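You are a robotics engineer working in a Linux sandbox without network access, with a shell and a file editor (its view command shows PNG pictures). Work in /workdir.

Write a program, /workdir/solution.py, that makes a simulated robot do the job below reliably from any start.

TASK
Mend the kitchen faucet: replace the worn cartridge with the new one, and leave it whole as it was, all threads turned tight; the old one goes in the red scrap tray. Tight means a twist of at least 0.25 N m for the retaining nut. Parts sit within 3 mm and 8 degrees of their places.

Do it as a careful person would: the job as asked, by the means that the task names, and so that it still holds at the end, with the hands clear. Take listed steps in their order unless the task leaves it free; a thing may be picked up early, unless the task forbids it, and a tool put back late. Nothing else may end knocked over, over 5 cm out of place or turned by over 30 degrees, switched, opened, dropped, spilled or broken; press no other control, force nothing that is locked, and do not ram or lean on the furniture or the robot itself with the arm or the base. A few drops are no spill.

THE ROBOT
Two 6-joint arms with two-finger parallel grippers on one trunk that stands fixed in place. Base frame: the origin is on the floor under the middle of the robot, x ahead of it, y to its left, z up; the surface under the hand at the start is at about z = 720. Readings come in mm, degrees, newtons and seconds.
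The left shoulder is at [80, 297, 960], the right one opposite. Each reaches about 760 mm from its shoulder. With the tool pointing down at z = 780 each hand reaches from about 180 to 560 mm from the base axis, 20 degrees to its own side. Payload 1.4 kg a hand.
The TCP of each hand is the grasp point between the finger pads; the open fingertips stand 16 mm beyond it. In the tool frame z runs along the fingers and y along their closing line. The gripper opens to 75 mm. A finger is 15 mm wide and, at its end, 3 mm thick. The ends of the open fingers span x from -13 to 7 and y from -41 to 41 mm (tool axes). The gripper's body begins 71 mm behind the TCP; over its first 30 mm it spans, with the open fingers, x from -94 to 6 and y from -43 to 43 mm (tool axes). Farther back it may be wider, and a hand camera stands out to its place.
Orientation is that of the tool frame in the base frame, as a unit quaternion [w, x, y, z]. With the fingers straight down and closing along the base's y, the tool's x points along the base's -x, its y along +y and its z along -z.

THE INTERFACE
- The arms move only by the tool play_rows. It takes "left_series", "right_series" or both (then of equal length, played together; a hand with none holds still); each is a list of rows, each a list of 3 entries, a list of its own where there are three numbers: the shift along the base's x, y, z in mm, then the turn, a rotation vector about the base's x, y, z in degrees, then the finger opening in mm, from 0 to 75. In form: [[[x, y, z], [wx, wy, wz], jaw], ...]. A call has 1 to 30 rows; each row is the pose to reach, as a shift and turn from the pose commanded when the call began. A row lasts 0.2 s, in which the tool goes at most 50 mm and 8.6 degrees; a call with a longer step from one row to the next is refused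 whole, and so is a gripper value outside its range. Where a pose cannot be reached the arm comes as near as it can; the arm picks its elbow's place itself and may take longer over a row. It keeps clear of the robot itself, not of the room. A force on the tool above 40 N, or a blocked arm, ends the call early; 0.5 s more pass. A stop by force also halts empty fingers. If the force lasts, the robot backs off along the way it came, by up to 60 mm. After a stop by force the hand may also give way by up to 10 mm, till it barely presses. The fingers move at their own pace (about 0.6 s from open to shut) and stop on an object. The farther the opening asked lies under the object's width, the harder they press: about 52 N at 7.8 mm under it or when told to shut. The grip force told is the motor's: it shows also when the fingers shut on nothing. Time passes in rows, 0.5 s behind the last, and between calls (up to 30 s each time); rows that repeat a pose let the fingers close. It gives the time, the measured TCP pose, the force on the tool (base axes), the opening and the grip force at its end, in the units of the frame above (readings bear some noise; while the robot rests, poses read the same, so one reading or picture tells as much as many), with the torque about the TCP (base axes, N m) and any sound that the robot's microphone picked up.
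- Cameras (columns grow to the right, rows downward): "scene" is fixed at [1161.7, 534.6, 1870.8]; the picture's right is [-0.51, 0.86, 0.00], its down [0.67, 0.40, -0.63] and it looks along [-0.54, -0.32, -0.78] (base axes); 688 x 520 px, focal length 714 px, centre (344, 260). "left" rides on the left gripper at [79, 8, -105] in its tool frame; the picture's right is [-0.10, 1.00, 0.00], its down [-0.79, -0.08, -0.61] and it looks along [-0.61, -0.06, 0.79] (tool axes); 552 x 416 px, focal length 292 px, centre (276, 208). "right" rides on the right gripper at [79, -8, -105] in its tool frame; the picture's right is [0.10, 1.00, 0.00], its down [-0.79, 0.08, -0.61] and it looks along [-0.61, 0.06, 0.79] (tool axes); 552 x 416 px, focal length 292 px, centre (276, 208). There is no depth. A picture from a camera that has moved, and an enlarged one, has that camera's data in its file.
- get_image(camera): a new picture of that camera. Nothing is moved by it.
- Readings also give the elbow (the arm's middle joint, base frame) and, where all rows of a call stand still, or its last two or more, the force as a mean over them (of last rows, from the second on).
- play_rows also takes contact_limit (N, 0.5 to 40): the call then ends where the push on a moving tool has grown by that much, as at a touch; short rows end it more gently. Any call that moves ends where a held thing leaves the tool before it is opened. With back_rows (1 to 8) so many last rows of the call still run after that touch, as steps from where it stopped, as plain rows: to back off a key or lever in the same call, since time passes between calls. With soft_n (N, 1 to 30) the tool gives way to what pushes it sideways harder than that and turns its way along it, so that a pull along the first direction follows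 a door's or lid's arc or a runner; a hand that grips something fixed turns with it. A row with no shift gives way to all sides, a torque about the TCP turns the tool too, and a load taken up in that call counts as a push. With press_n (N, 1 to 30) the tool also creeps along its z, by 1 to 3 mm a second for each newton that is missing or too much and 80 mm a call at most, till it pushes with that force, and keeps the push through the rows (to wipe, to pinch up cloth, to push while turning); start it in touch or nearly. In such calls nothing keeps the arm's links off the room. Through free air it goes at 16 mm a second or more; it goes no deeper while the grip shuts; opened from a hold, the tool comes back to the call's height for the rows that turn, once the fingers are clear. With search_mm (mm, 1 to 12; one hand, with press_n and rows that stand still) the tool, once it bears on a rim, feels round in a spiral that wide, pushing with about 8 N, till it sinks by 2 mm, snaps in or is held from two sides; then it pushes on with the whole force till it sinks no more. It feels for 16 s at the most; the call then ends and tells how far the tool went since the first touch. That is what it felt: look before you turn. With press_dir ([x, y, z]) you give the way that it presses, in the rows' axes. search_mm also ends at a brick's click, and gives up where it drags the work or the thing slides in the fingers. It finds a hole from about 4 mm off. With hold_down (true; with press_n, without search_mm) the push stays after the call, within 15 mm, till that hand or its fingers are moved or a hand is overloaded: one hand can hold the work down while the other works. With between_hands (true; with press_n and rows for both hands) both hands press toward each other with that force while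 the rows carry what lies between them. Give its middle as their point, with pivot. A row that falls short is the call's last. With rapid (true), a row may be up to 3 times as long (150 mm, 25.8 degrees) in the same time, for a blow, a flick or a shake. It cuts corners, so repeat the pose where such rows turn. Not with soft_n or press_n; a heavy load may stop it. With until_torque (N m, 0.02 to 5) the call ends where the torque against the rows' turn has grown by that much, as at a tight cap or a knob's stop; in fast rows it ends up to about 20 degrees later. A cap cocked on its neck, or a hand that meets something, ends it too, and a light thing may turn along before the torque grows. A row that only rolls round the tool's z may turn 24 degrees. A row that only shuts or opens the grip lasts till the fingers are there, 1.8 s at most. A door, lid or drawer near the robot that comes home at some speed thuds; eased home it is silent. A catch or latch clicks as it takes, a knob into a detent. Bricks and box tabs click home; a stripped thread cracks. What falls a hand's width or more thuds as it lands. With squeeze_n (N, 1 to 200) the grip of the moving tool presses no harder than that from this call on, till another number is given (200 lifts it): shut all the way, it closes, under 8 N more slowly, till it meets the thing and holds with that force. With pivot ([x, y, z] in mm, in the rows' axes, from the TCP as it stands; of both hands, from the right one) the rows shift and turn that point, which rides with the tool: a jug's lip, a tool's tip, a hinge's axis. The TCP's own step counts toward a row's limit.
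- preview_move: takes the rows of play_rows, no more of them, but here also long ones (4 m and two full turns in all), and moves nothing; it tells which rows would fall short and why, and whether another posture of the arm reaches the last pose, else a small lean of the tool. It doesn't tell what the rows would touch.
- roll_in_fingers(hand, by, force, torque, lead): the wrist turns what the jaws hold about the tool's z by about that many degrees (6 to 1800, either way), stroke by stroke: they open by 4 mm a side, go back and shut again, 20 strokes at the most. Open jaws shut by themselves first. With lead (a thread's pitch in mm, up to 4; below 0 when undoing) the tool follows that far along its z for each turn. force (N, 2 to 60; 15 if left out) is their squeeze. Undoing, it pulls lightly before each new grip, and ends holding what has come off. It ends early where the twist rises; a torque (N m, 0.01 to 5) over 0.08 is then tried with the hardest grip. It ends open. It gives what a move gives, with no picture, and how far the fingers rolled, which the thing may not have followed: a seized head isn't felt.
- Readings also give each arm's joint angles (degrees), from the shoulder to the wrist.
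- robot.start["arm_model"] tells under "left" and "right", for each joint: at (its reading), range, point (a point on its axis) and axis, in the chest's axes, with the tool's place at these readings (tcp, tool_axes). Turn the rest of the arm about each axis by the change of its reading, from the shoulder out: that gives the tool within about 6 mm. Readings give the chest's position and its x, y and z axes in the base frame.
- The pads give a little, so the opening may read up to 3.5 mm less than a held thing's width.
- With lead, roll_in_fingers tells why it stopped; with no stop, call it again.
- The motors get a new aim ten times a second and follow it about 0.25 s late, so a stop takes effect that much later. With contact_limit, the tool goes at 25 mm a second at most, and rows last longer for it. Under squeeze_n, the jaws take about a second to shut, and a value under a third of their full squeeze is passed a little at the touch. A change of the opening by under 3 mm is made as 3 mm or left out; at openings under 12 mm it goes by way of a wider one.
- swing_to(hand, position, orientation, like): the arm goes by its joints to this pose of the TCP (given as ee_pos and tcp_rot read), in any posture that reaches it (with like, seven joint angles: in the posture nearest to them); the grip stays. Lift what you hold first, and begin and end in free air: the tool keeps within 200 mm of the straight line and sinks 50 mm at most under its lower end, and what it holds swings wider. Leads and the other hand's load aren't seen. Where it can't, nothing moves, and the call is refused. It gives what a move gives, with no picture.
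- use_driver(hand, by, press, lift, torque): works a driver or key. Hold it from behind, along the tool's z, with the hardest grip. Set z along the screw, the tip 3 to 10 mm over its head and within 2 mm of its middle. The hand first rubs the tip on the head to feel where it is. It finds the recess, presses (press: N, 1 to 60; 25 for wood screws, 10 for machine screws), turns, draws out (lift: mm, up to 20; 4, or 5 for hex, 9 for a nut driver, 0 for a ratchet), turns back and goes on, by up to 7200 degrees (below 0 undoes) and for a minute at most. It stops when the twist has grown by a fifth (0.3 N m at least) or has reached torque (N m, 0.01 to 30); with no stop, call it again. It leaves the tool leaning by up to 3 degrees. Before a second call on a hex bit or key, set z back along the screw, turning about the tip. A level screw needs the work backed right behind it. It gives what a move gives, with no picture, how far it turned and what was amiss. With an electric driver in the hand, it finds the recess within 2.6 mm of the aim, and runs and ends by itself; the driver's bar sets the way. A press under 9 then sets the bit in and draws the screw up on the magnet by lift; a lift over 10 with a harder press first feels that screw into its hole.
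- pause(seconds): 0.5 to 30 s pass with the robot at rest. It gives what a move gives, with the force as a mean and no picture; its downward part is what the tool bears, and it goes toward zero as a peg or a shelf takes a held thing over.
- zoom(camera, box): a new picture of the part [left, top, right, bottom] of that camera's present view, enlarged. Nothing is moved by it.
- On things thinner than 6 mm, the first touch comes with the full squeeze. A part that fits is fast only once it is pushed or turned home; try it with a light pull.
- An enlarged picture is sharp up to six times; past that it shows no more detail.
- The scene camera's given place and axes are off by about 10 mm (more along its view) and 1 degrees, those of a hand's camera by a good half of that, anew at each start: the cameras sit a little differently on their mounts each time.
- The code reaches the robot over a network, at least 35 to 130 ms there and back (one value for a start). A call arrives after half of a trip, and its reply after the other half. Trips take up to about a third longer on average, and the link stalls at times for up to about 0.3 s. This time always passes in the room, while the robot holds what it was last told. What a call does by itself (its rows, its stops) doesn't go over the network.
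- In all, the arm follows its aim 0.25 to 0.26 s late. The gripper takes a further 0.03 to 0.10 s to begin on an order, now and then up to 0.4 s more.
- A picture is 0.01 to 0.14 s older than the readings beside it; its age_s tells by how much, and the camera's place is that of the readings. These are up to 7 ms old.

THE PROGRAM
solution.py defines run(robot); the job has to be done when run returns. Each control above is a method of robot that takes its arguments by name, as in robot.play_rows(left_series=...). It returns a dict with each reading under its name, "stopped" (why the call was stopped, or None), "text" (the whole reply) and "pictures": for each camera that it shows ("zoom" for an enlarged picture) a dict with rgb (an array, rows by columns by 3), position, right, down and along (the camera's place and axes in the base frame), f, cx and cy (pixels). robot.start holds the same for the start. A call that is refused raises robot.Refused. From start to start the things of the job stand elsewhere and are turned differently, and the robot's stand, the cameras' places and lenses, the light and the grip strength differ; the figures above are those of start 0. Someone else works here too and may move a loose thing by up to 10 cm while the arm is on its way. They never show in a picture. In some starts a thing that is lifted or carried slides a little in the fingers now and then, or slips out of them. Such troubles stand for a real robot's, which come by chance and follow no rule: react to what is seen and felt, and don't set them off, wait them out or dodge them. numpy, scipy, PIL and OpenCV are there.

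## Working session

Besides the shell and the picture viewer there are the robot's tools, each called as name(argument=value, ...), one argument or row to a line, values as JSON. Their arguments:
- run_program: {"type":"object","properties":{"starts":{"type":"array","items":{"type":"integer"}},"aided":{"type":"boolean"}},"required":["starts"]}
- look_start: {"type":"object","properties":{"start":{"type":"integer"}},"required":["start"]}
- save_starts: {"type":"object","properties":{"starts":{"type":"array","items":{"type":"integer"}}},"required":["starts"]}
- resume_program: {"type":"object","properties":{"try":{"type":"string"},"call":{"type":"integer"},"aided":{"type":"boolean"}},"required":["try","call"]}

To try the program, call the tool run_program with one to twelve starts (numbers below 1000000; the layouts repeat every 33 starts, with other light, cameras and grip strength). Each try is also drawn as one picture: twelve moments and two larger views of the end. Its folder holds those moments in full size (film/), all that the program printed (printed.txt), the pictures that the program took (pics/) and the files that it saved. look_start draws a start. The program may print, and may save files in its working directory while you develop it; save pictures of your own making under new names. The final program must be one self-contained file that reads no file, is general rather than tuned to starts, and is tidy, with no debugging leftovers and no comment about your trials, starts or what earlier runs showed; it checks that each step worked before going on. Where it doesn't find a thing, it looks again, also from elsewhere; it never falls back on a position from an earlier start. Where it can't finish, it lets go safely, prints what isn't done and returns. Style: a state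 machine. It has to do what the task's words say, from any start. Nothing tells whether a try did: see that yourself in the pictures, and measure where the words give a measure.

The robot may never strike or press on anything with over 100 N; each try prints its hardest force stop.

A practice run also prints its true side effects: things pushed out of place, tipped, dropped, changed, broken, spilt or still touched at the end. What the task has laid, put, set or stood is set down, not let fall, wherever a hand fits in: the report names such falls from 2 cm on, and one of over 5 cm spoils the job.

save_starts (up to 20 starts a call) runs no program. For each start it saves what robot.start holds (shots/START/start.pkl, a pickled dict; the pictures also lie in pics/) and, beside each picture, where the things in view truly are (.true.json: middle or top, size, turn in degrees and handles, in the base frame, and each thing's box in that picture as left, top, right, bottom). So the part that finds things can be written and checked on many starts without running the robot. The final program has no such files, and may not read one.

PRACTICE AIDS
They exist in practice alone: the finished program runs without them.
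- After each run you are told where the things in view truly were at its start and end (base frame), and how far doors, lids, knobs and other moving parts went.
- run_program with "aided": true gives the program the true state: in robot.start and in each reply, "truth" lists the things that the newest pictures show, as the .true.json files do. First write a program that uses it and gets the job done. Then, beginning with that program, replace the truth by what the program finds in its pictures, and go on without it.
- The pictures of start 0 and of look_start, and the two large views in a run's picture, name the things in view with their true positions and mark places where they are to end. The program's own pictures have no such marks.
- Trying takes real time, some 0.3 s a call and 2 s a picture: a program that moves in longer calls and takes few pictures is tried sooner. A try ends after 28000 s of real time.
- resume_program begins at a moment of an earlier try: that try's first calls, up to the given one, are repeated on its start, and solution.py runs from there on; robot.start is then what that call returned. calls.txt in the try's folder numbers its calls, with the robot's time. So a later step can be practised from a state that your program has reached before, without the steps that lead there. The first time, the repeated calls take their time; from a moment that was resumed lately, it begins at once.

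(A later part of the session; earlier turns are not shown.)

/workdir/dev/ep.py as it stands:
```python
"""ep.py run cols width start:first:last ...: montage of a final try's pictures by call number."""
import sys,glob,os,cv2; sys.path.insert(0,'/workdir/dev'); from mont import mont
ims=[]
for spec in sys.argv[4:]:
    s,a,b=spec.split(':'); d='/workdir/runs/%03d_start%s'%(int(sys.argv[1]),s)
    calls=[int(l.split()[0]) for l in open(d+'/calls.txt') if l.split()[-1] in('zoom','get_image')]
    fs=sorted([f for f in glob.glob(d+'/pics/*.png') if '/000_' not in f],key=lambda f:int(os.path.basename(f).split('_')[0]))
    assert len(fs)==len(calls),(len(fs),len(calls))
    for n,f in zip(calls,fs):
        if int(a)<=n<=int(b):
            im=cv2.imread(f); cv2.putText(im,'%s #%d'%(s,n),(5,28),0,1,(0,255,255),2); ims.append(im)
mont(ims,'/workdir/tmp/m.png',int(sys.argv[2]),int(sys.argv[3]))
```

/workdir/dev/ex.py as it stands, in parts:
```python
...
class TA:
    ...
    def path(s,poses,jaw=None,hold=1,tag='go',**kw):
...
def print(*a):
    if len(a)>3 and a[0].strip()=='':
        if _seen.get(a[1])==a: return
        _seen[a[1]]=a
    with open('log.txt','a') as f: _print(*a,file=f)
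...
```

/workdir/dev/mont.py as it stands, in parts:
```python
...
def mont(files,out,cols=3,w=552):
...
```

```bash
cd /workdir; sed -n 1,260p solution.py
```

```text
"""Replaces the worn cartridge of the kitchen faucet, with the left arm and its camera.

Places are given in the faucet's frame: the origin lies on the table under the faucet's axis,
and the axes are those of the robot's base. Units are mm, degrees, N and N m.
A pose is a 4 x 4 matrix; a part's own frame has its origin in the middle of its underside.
"""
from collections import namedtuple
from contextlib import suppress
from enum import Enum
from itertools import product
from operator import attrgetter

import cv2
import numpy as np
from numpy.linalg import inv, norm
from scipy import ndimage
from scipy.optimize import least_squares
from scipy.spatial.transform import Rotation

UP = np.array([0.0, 0.0, 1.0])
FINGERS_DOWN = np.diag([-1.0, 1.0, -1.0])
FINGERTIP = np.array([5.3, 0.0, 16.0])
PAD = np.array([1.0, 0.0, 11.0])
FINGER_FACE = np.array([[x, 0, 16 - back, 0] for back in range(0, 41, 5) for x in np.linspace(5, -5 - 0.8 * back, 5)])
EASY_UP = np.array([-0.242, 0.0, -0.970])  # upward in the tool's frame, when the hand is most at ease
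WIDE_OPEN = 75.0
ROBOT_FRONT = 165.0
ROOM_COLOUR = np.array([1.18, 1.0, 0.79])
BOARD_TOP = 18.0
BOARD_HOLES = np.array([[x, y, BOARD_TOP] for x in (-58, 58) for y in (-48, 48)])


class Trouble(Exception):
    """A step did not work. Its weight tells how much of the patience with that step it uses up."""

    weight = 1


class Missing(Trouble):
    """A thing was looked for from all sides in vain."""

    weight = 4


class Slipped(Trouble):
    """The held part has left the fingers."""


# ---------------------------------------------------------------- geometry

def turn(vector):
    return Rotation.from_rotvec(vector, degrees=True).as_matrix()


def turn_vector(rotation):
    return Rotation.from_matrix(rotation).as_rotvec(degrees=True)


def pose(position=(0, 0, 0), rotation=None):
    result = np.eye(4)
    result[:3, 3] = position
    if rotation is not None:
        result[:3, :3] = rotation
    return result


def upright(position, yaw=0.0):
    return pose(position, turn([0, 0, yaw]))


def shifted(frame, shift):
    return pose(shift) @ frame


def apply(frame, points):
    return np.asarray(points, float) @ frame[:3, :3].T + frame[:3, 3]


def unit(vectors):
    return vectors / norm(vectors, axis=-1, keepdims=True)


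def heading(vector):
    return np.degrees(np.arctan2(vector[1], vector[0]))


def along(angle):
    """Level unit vectors with these headings."""
    angle = np.radians(angle)
    return np.stack([np.cos(angle), np.sin(angle), 0 * angle], -1)


def wrapped(angle, period=360.0):
    return (angle + period / 2) % period - period / 2


def tilt_of(frame):
    return np.degrees(np.arccos(np.clip(frame[2, 2], -1, 1)))


def hand_pose(position, yaw, pitch, roll=0.0):
    """The tool pointing down, its fingers leaning toward the heading yaw by pitch."""
    rotation = Rotation.from_euler("ZYX", [yaw, -pitch, roll], degrees=True).as_matrix()
    return pose(position, rotation @ FINGERS_DOWN)


def hand_angles(tool):
    return Rotation.from_matrix(tool[..., :3, :3] @ FINGERS_DOWN).as_euler("ZYX", degrees=True) * [1, -1, 1]


def between(start, end, shift, twist):
    """Poses on the straight way to the end, at most so many mm and degrees apart."""
    line, vector = end[:3, 3] - start[:3, 3], turn_vector(end[:3, :3] @ start[:3, :3].T)
    count = int(max(norm(line) / shift, norm(vector) / twist)) + 1
    return [pose(start[:3, 3] + line * share, turn(vector * share) @ start[:3, :3])
            for share in np.arange(1, count + 1) / count]


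def way_through(corners, step, twist):
    """Hand poses on the straight way from each corner to the next, at most so many mm and degrees apart."""
    poses = []
    for start, end in zip(corners, corners[1:]):
        shift, angles = (end - start)[:3, 3], hand_angles(start)
        change = hand_angles(end) - angles
        count = int(max(norm(shift) / step, norm(change) / twist)) + 1
        poses += [hand_pose(start[:3, 3] + shift * share, *(angles + change * share))
                  for share in np.arange(1, count + 1) / count]
    return np.array(poses)


def as_rows(start, poses, opening):
    return [[(goal[:3, 3] - start[:3, 3]).tolist(), turn_vector(goal[:3, :3] @ start[:3, :3].T).tolist(),
             float(opening)] for goal in poses]


def tool_reading(reply, side="left"):
    w, x, y, z = reply[side + "_tcp_rot"]
    return pose(reply[side + "_ee_pos"], Rotation.from_quat([x, y, z, w]).as_matrix())


def camera_reading(picture):
    axes = np.array([picture["right"], picture["down"], picture["along"]], float).T
    return pose(picture["position"], Rotation.from_matrix(axes).as_matrix())


# ---------------------------------------------------------------- the arm's model

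class ArmModel:
    """Kinematics of the left arm, and how its true pose differs from the one that is read.

    The unknowns are the faucet's place, each joint's offset and its sag under gravity, and the
    camera's seat on the hand. They are fitted to sightings of known points of the faucet.
    """

    JOINTS = [0, 1, 3, 4, 5, 6]
    MASSES = np.array([0, 0, 1.25, 0.95, 0.4, 0.45, 0.25])
    SPREAD = np.r_[300, 300, 10, [2.0] * 6, [0.3] * 6, [5.0] * 3, [0.5] * 3]
    BACKLASH = 0.15
    LEAST_ELBOW = 26.0
    LEVER = 120.0  # mm of shift that count as much as a radian of turn

    def __init__(self, start):
        model = start["arm_model"]["left"]
        chest = np.array(start["chest position"])
        self.zero = np.array(model["at"])[self.JOINTS]
        self.points = np.array(model["point"])[self.JOINTS] + chest
        self.axes = unit(np.array(model["axis"], float)[self.JOINTS])
        self.cross = np.cross(np.eye(3), self.axes[:, None])
        self.tool = pose(np.array(model["tcp"]) + chest,
                         Rotation.from_matrix(np.array(model["tool_axes"]).T).as_matrix())
        self.low, self.high = (np.array(model["range"], float)[self.JOINTS] + [2, -2]).T
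        self.low[2] = self.LEAST_ELBOW
        self.picture = start["pictures"]["left"]
        self.gains = white_balance(self.picture["rgb"])
        self.read_mount = inv(tool_reading(start)) @ camera_reading(self.picture)
        self.guess = np.r_[0, 0, 720, np.zeros(18)]
        self.fitted = self.guess.copy()
        self.local = np.eye(4)

    @property
    def shoulder(self):
        return self.points[0] - self.fitted[:3]

    @property
    def front(self):
        """The x at which the robot's own body ends."""
        return ROBOT_FRONT - self.fitted[0]

    def chain(self, joints):
        """Tool poses, joint points and joint axes for rows of joint angles, in the base frame."""
        angles = np.radians(joints - self.zero)[:, :, None, None]
        turns = np.eye(3) + np.sin(angles) * self.cross + (1 - np.cos(angles)) * (self.cross @ self.cross)
        link = np.tile(np.eye(4), (len(joints), 1, 1))
        step, points, axes = link.copy(), [], []
        for i, (point, axis) in enumerate(zip(self.points, self.axes)):
            points.append(link[:, :3, :3] @ point + link[:, :3, 3])
            axes.append(link[:, :3, :3] @ axis)
            step[:, :3, :3], step[:, :3, 3] = turns[:, i], point - turns[:, i] @ point
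            link = link @ step
        return link @ self.tool, np.stack(points, 1), np.stack(axes, 1)

    def true_joints(self, joints, fitted):
        tools, points, axes = self.chain(joints)
        lumps = np.concatenate([points, tools[:, None, :3, 3]], 1)
        masses = np.triu(np.tile(self.MASSES, (6, 1)), 1)
        moments = masses @ lumps - masses.sum(1)[:, None] * points
        torques = (axes * np.cross(moments, -9.81e-3 * UP)).sum(2)
        return joints + fitted[3:9] + fitted[9:15] * torques

    def true_tools(self, joints, fitted):
        return self.local @ pose(-fitted[:3]) @ self.chain(self.true_joints(joints, fitted))[0]

    def corrected(self, joints, reading):
        """The true tool pose that goes with a read one."""
        return (self.true_tools(joints[None], self.fitted) @ inv(self.chain(joints[None])[0]))[0] @ reading

    def mount(self, fitted=None):
        fitted = self.fitted if fitted is None else fitted
        return shifted(self.read_mount, fitted[15:18]) @ pose(rotation=turn(fitted[18:21]))

    def solve(self, goals):
        """Joint angles that bring the tool nearest to each goal, and by how many mm they miss."""
        goals = np.asarray(goals)
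        bearing = heading((goals[:, :3, 3] - self.shoulder).T)
        joints = np.tile([0.0, 40, 90, 30, 90, 0], (len(goals), 1))
        joints[:, 0] = -bearing
        joints[:, 5] = np.clip(wrapped(heading(-goals[:, :3, 1].T) + 90 - bearing), self.low[5], self.high[5])
        miss, unsolved = np.zeros(len(goals)), np.arange(len(goals))
        for _ in range(40):
            step, miss[unsolved] = self.step_toward(goals[unsolved], joints[unsolved])
            size = abs(step).max(1)
            joints[unsolved] = np.clip(joints[unsolved] + step / np.maximum(1, size / 20)[:, None], self.low, self.high)
            unsolved = unsolved[size > 0.002 + 0.02 * miss[unsolved]]
            if not unsolved.size:
                break
        return joints, miss

    def step_toward(self, goals, joints):
        """The changes of the joint angles that lead toward the goals, and how far off these still are."""
        tools, points, axes = self.chain(self.true_joints(joints, self.fitted))
        goals = pose(self.fitted[:3]) @ inv(self.local) @ goals
        twist = np.radians(turn_vector(goals[:, :3, :3] @ tools[:, :3, :3].transpose(0, 2, 1)))
        error = np.c_[goals[:, :3, 3] - tools[:, :3, 3], self.LEVER * twist]
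        slopes = np.concatenate([np.cross(axes, tools[:, None, :3, 3] - points), self.LEVER * axes], 2)
        for _ in range(3):
            normal = slopes @ slopes.transpose(0, 2, 1) + 10 * np.eye(6)
            step = np.degrees(np.linalg.solve(normal, slopes @ error[..., None]))[..., 0]
            slopes[(joints <= self.low) & (step < 0) | (joints >= self.high) & (step > 0)] = 0
        return step, norm(error, axis=1)

    def ease(self, goals):
        """How far each pose keeps from the end of the arm's reach and roll, in degrees."""
        joints, miss = self.solve(goals)
        room = np.minimum(joints - self.low, self.high - joints).min(1)
        return np.where(miss < 0.5, room, -miss - 1)

    def drawn_in(self, goals):
        """The poses, each moved toward the shoulder at its own height, as far as it takes to keep the elbow bent."""
        pulls = np.arange(0.0, 121, 12)
        options = np.repeat(goals[:, None], len(pulls), 1)
```

```bash
cd /workdir; ls runs | tail -14; for s in 32 200 203 206 207 213 215 217 221 224 227 229; do d=runs/045_start$s; echo "== $s"; cat $d/printed.txt | head -20; tail -1 $d/calls.txt; done; grep -n "class State" -A40 solution.py | head -80; tail -90 solution.py
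```

```text
044_start111
044_start112
045_start200
045_start203
045_start206
045_start207
045_start213
045_start215
045_start217
045_start221
045_start224
045_start227
045_start229
045_start32
== 32
The faucet is mended, and the worn cartridge is in the scrap tray.
544 1042.6 s get_image
== 200
The faucet is mended, and the worn cartridge is in the scrap tray.
535 992.5 s get_image
== 203
The faucet is mended, and the worn cartridge is in the scrap tray.
510 984.4 s get_image
== 206
The faucet is mended, and the worn cartridge is in the scrap tray.
634 1159.4 s get_image
== 207
The faucet is mended, and the worn cartridge is in the scrap tray.
523 977.1 s get_image
== 213
The faucet is mended, and the worn cartridge is in the scrap tray.
504 932.2 s get_image
== 215
The faucet is mended, and the worn cartridge is in the scrap tray.
510 969.1 s get_image
== 217
The faucet is mended, and the worn cartridge is in the scrap tray.
532 986.9 s get_image
== 221
The faucet is mended, and the worn cartridge is in the scrap tray.
578 1095.4 s get_image
== 224
The faucet is mended, and the worn cartridge is in the scrap tray.
520 973.9 s get_image
== 227
The faucet is mended, and the worn cartridge is in the scrap tray.
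529 996.2 s get_image
== 229
The faucet is mended, and the worn cartridge is in the scrap tray.
528 1041.0 s get_image
1582:class State(Enum):
1583-    (PARK_RIGHT_ARM, CALIBRATE, SURVEY, NEXT_STEP, TAKE, UNSCREW, LIFT, PUT_ASIDE, SCRAP, MOUNT, PUSH_HOME,
1584-     SNAP_ON, SCREW_ON, TIGHTEN, RELEASE, CHECK, RECOVER, FINISH, GIVE_UP, END) = range(20)
1585-
1586-
1587-class Job:
1588-    """The state machine. Each state has a method of its name, which returns the next state."""
1589-
1590-    TRIES = 9
1591-    TIGHT = 0.45
1592-    TASKS = {State.PUT_ASIDE: "take the {} off", State.SCRAP: "put the {} in the scrap tray",
1593-             State.MOUNT: "mount the {}"}
1594-
1595-    def __init__(self, robot):
1596-        self.robot, self.mishaps = robot, (Trouble, ValueError, robot.Refused)
1597-        self.arm = Arm(robot)
1598-        self.scene = scene = Scene(self.arm)
1599-        self.planner = Planner(scene)
1600-        covers = scene.parts[:5]
1601-        self.steps = ([(part, State.PUT_ASIDE) for part in covers] + [(scene.worn, State.SCRAP)]
1602-                      + [(part, State.MOUNT) for part in [scene.new] + covers[::-1]])
1603-        self.state, self.part, self.purpose, self.goal = State.PARK_RIGHT_ARM, None, None, None
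1604-        self.failed, self.troubles = None, []
1605-        self.take_anew = self.fast = False
1606-
1607-    def run(self):
1608-        while self.state is not State.END:
1609-            self.advance()
1610-
1611-    def advance(self):
1612-        try:
1613-            self.state = getattr(self, self.state.name.lower())()
1614-        except self.mishaps as trouble:
1615-            self.troubles.append(trouble)
1616-            if self.scene.held:
1617-                self.scene.held.frame = self.scene.held_frame
1618-                if isinstance(trouble, Slipped):
1619-                    self.scene.held.lost, self.scene.held = True, None
1620-            if self.state is not State.RECOVER:
1621-                self.failed = self.state
1622-            spent = sum(getattr(trouble, "weight", 1) for trouble in self.troubles)
            self.regrip(sweep[0])
            if not self.arm.move(*shifted(sweep[1:], -2.5 * UP), twist=4.4, until_torque=0.25):
                return State.TIGHTEN
        raise Trouble("the nut does not come down")

    def tighten(self):
        """Twists the nut in small steps, till the hand at rest bears well over the twist that is asked."""
        arm = self.arm
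        self.part.frame = self.scene.held_frame
        self.regrip(self.planner.sweep(self.part)[-1])
        slack, start = np.clip(arm.twist, 0, 0.1), arm.aim
        for angle in np.arange(2, 30, 2):
            arm.follow([pose(rotation=turn(-angle * UP)) @ start] * 5)
            if arm.twist - slack > self.TIGHT:
                self.fast = True
                return State.RELEASE
        raise Trouble("the nut is not yet tight")

    # ---- ending a step

    def release(self):
        scene, part = self.scene, self.part
        scene.let_go()
        if not part.on_faucet:
            top = part.frame[:3, :3] @ part.rests[0][0]
            part.frame, part.lost = part.turned(part.frame, np.degrees(np.cross(top, UP))), top[2] < 0.99
        scene.back_off()
        return State.CHECK

    def check(self):
        """Looks where the part is, and whether that ends the step."""
        scene, part = self.scene, self.part
        scene.find(part)
        if self.purpose is State.MOUNT:
            done = self.fast and part.seated
        elif self.purpose is State.SCRAP:
            done = (self.fast or self.troubles[2:]) and scene.in_tray(apply(part.frame, part.middle), -15)
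        else:
            done = not part.fallen and part.lowest(part.frame) < 10 and not scene.in_tray(part.frame[:3, 3])
        if not done:
            return State.TAKE
        self.steps.pop(0)
        return State.NEXT_STEP

    def recover(self):
        """Chooses where to take the work up again after a trouble."""
        if self.failed in (State.PARK_RIGHT_ARM, State.CALIBRATE, State.SURVEY, State.NEXT_STEP, State.FINISH):
            return self.failed
        if not self.scene.held:
            self.arm.grip(max(self.arm.opening, opening_for(self.part.width)))
            self.scene.back_off()
            return State.CHECK
        if self.failed is State.TIGHTEN:
            return State.SCREW_ON
        if self.failed in (State.UNSCREW, State.SCREW_ON, State.RELEASE):
            return State.RELEASE
        self.take_anew |= self.failed in (State.MOUNT, State.PUSH_HOME, State.SNAP_ON)
        return State.LIFT

    # ---- ending the job

    def finish(self):
        self.scene.overlook(60 * UP)
        print("The faucet is mended, and the worn cartridge is in the scrap tray.")
        return State.END

    def lower(self):
        self.arm.nudge(-UP * max(self.part.lowest(self.scene.held_frame), 0), step=5, contact_limit=6)

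    def give_up(self):
        """Sets down what is held, takes the hand away and tells what is left."""
        arm, scene = self.arm, self.scene
        for attempt in (self.put_aside, self.put_aside, self.put_aside, self.lower):
            with suppress(*self.mishaps):
                if arm.holding:
                    if not scene.held.on_faucet or scene.held_frame[2, 3] > scene.held.clear - 5:
                        attempt()
                    scene.let_go()
        with suppress(*self.mishaps):
            arm.grip(opening_for(arm.gap))
            scene.back_off()
            arm.nudge(UP * max(230 - arm.tool[2, 3], 0))
        print(f"Stopped, because {self.troubles[-1]}. Not done:")
        for part, purpose in self.steps:
            print("-", self.TASKS[purpose].format(part.name))
        return State.END


def run(robot):
    Job(robot).run()
```

```bash
cd /workdir; d=runs/045_start203; ls $d; awk '{print $NF}' $d/calls.txt | sort | uniq -c; grep -n "roll_in" $d/calls.txt; head -5 $d/calls.txt
```

```text
calls.txt
film
film.png
pics
printed.txt
solution.py
     16 get_image
    103 pause
    304 play_rows
     87 zoom
1 3.9 s play_rows
2 6.4 s play_rows
3 7.5 s pause
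4 7.6 s get_image
5 10.4 s play_rows
```

```bash
cd /workdir; cmp solution.py runs/045_start203/solution.py && echo same; grep -E "zoom|get_image" runs/045_start203/calls.txt | tail -40 | awk '{printf "%s ",$1}'; echo; python dev/ep.py 45 6 300 203:370:510
```

```text
same
297 300 305 308 311 317 320 324 329 334 337 340 346 349 354 358 421 424 427 432 435 438 442 447 450 453 458 461 466 470 473 480 483 486 491 494 498 502 507 510 
```

View /workdir/tmp/m.png

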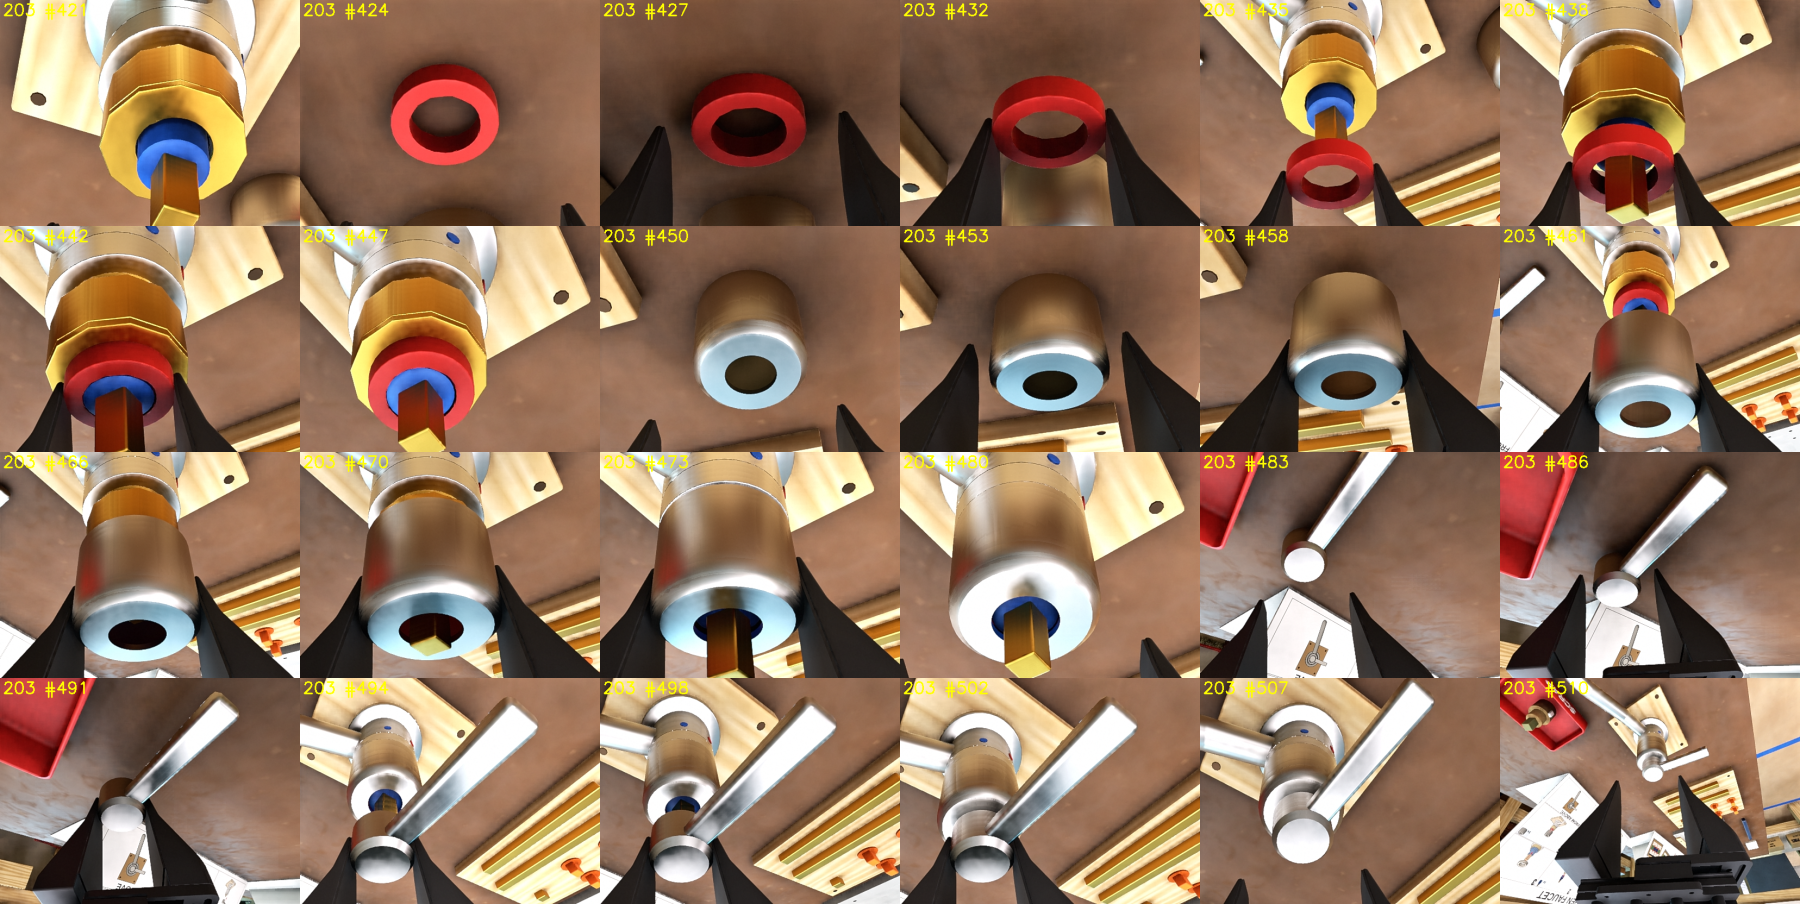

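```bash
cd /workdir; cat > tmp/stack.py <<'E'
import sys,glob,os,cv2,numpy as np
sys.path.insert(0,'/workdir/dev'); from mont import mont
ims=[]
for s in [32,200,203,206,207,213,215,217,221,224,227,229]:
    d='/workdir/runs/045_start%d'%s
    calls=[int(l.split()[0]) for l in open(d+'/calls.txt') if l.split()[-1] in('zoom','get_image')]
    fs=sorted([f for f in glob.glob(d+'/pics/*.png') if '/000_' not in f],key=lambda f:int(os.path.basename(f).split('_')[0]))
    for n,f in reversed(list(zip(calls,fs))):
        im=cv2.imread(f); h,w=im.shape[:2]; c=im[h//3:, w//4:3*w//4]
        H,S,V=cv2.split(cv2.cvtColor(c,cv2.COLOR_BGR2HSV))
        red=(((H<5)|(H>172))&(S>130)&(V>70)).mean(); blue=((H>98)&(H<125)&(S>110)&(V>70)).mean(); gold=((H>12)&(H<32)&(S>130)&(V>90)).mean()
        if red>0.08 and blue>0.015 and gold>0.12:
            cv2.putText(im,'%s #%d'%(s,n),(5,28),0,1,(0,255,255),2); ims.append(im); break
    else: print('none',s)
mont(ims,'/workdir/tmp/m.png',4,420)
E
python tmp/stack.py
```

```text
(no output)
```

View /workdir/tmp/m.png

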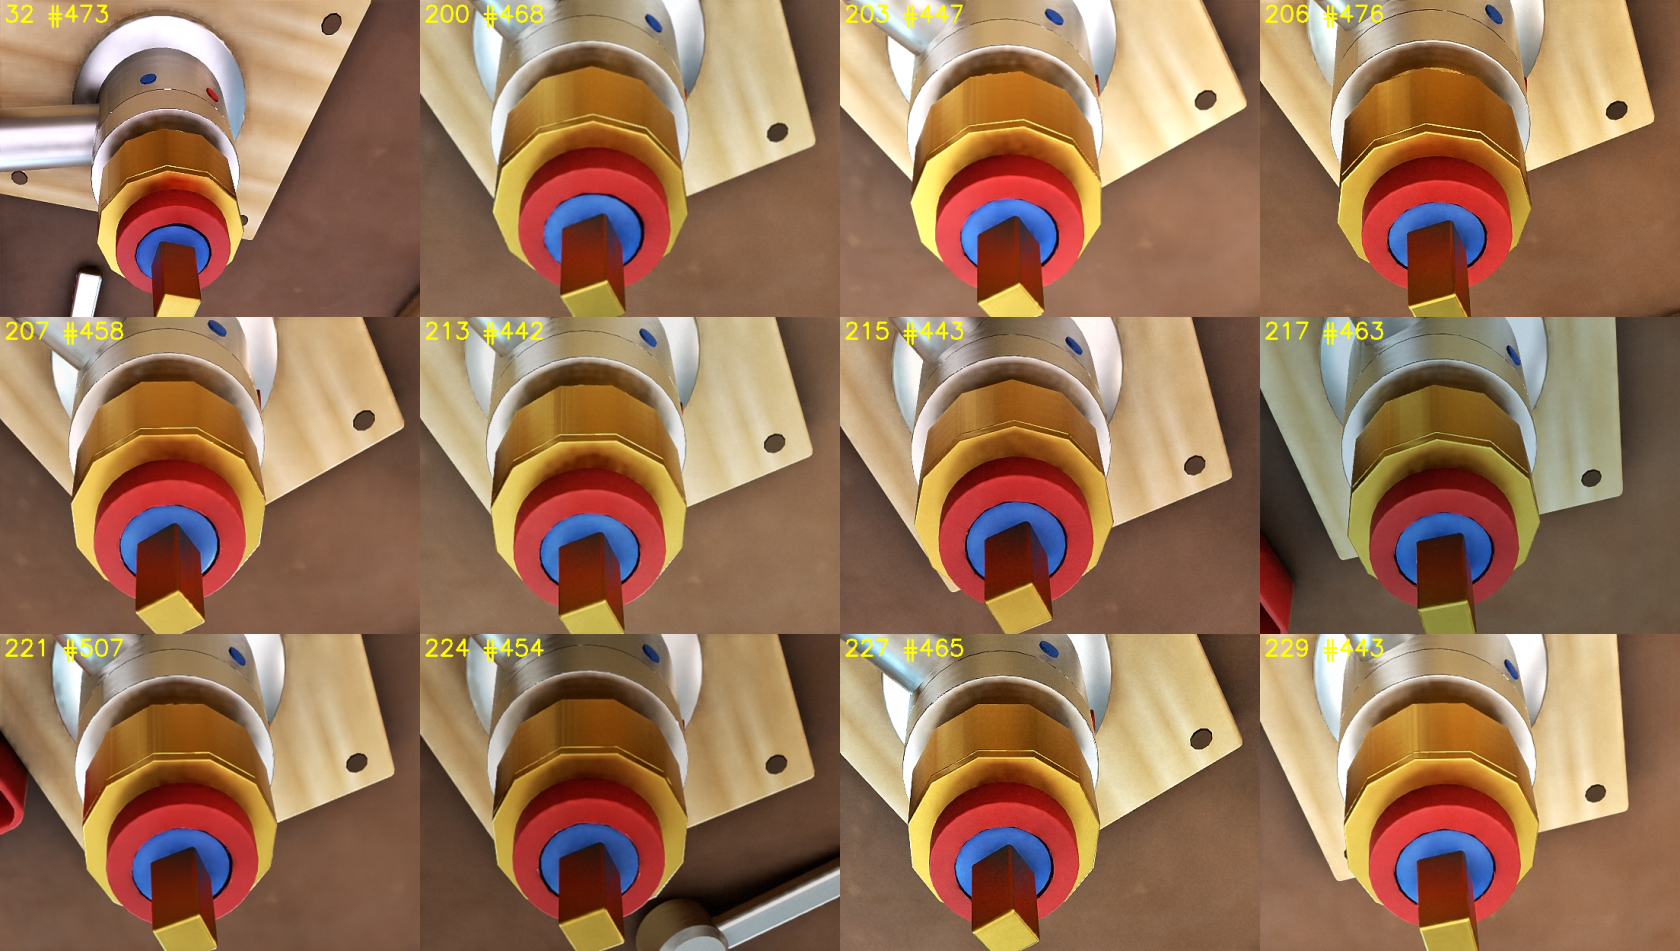

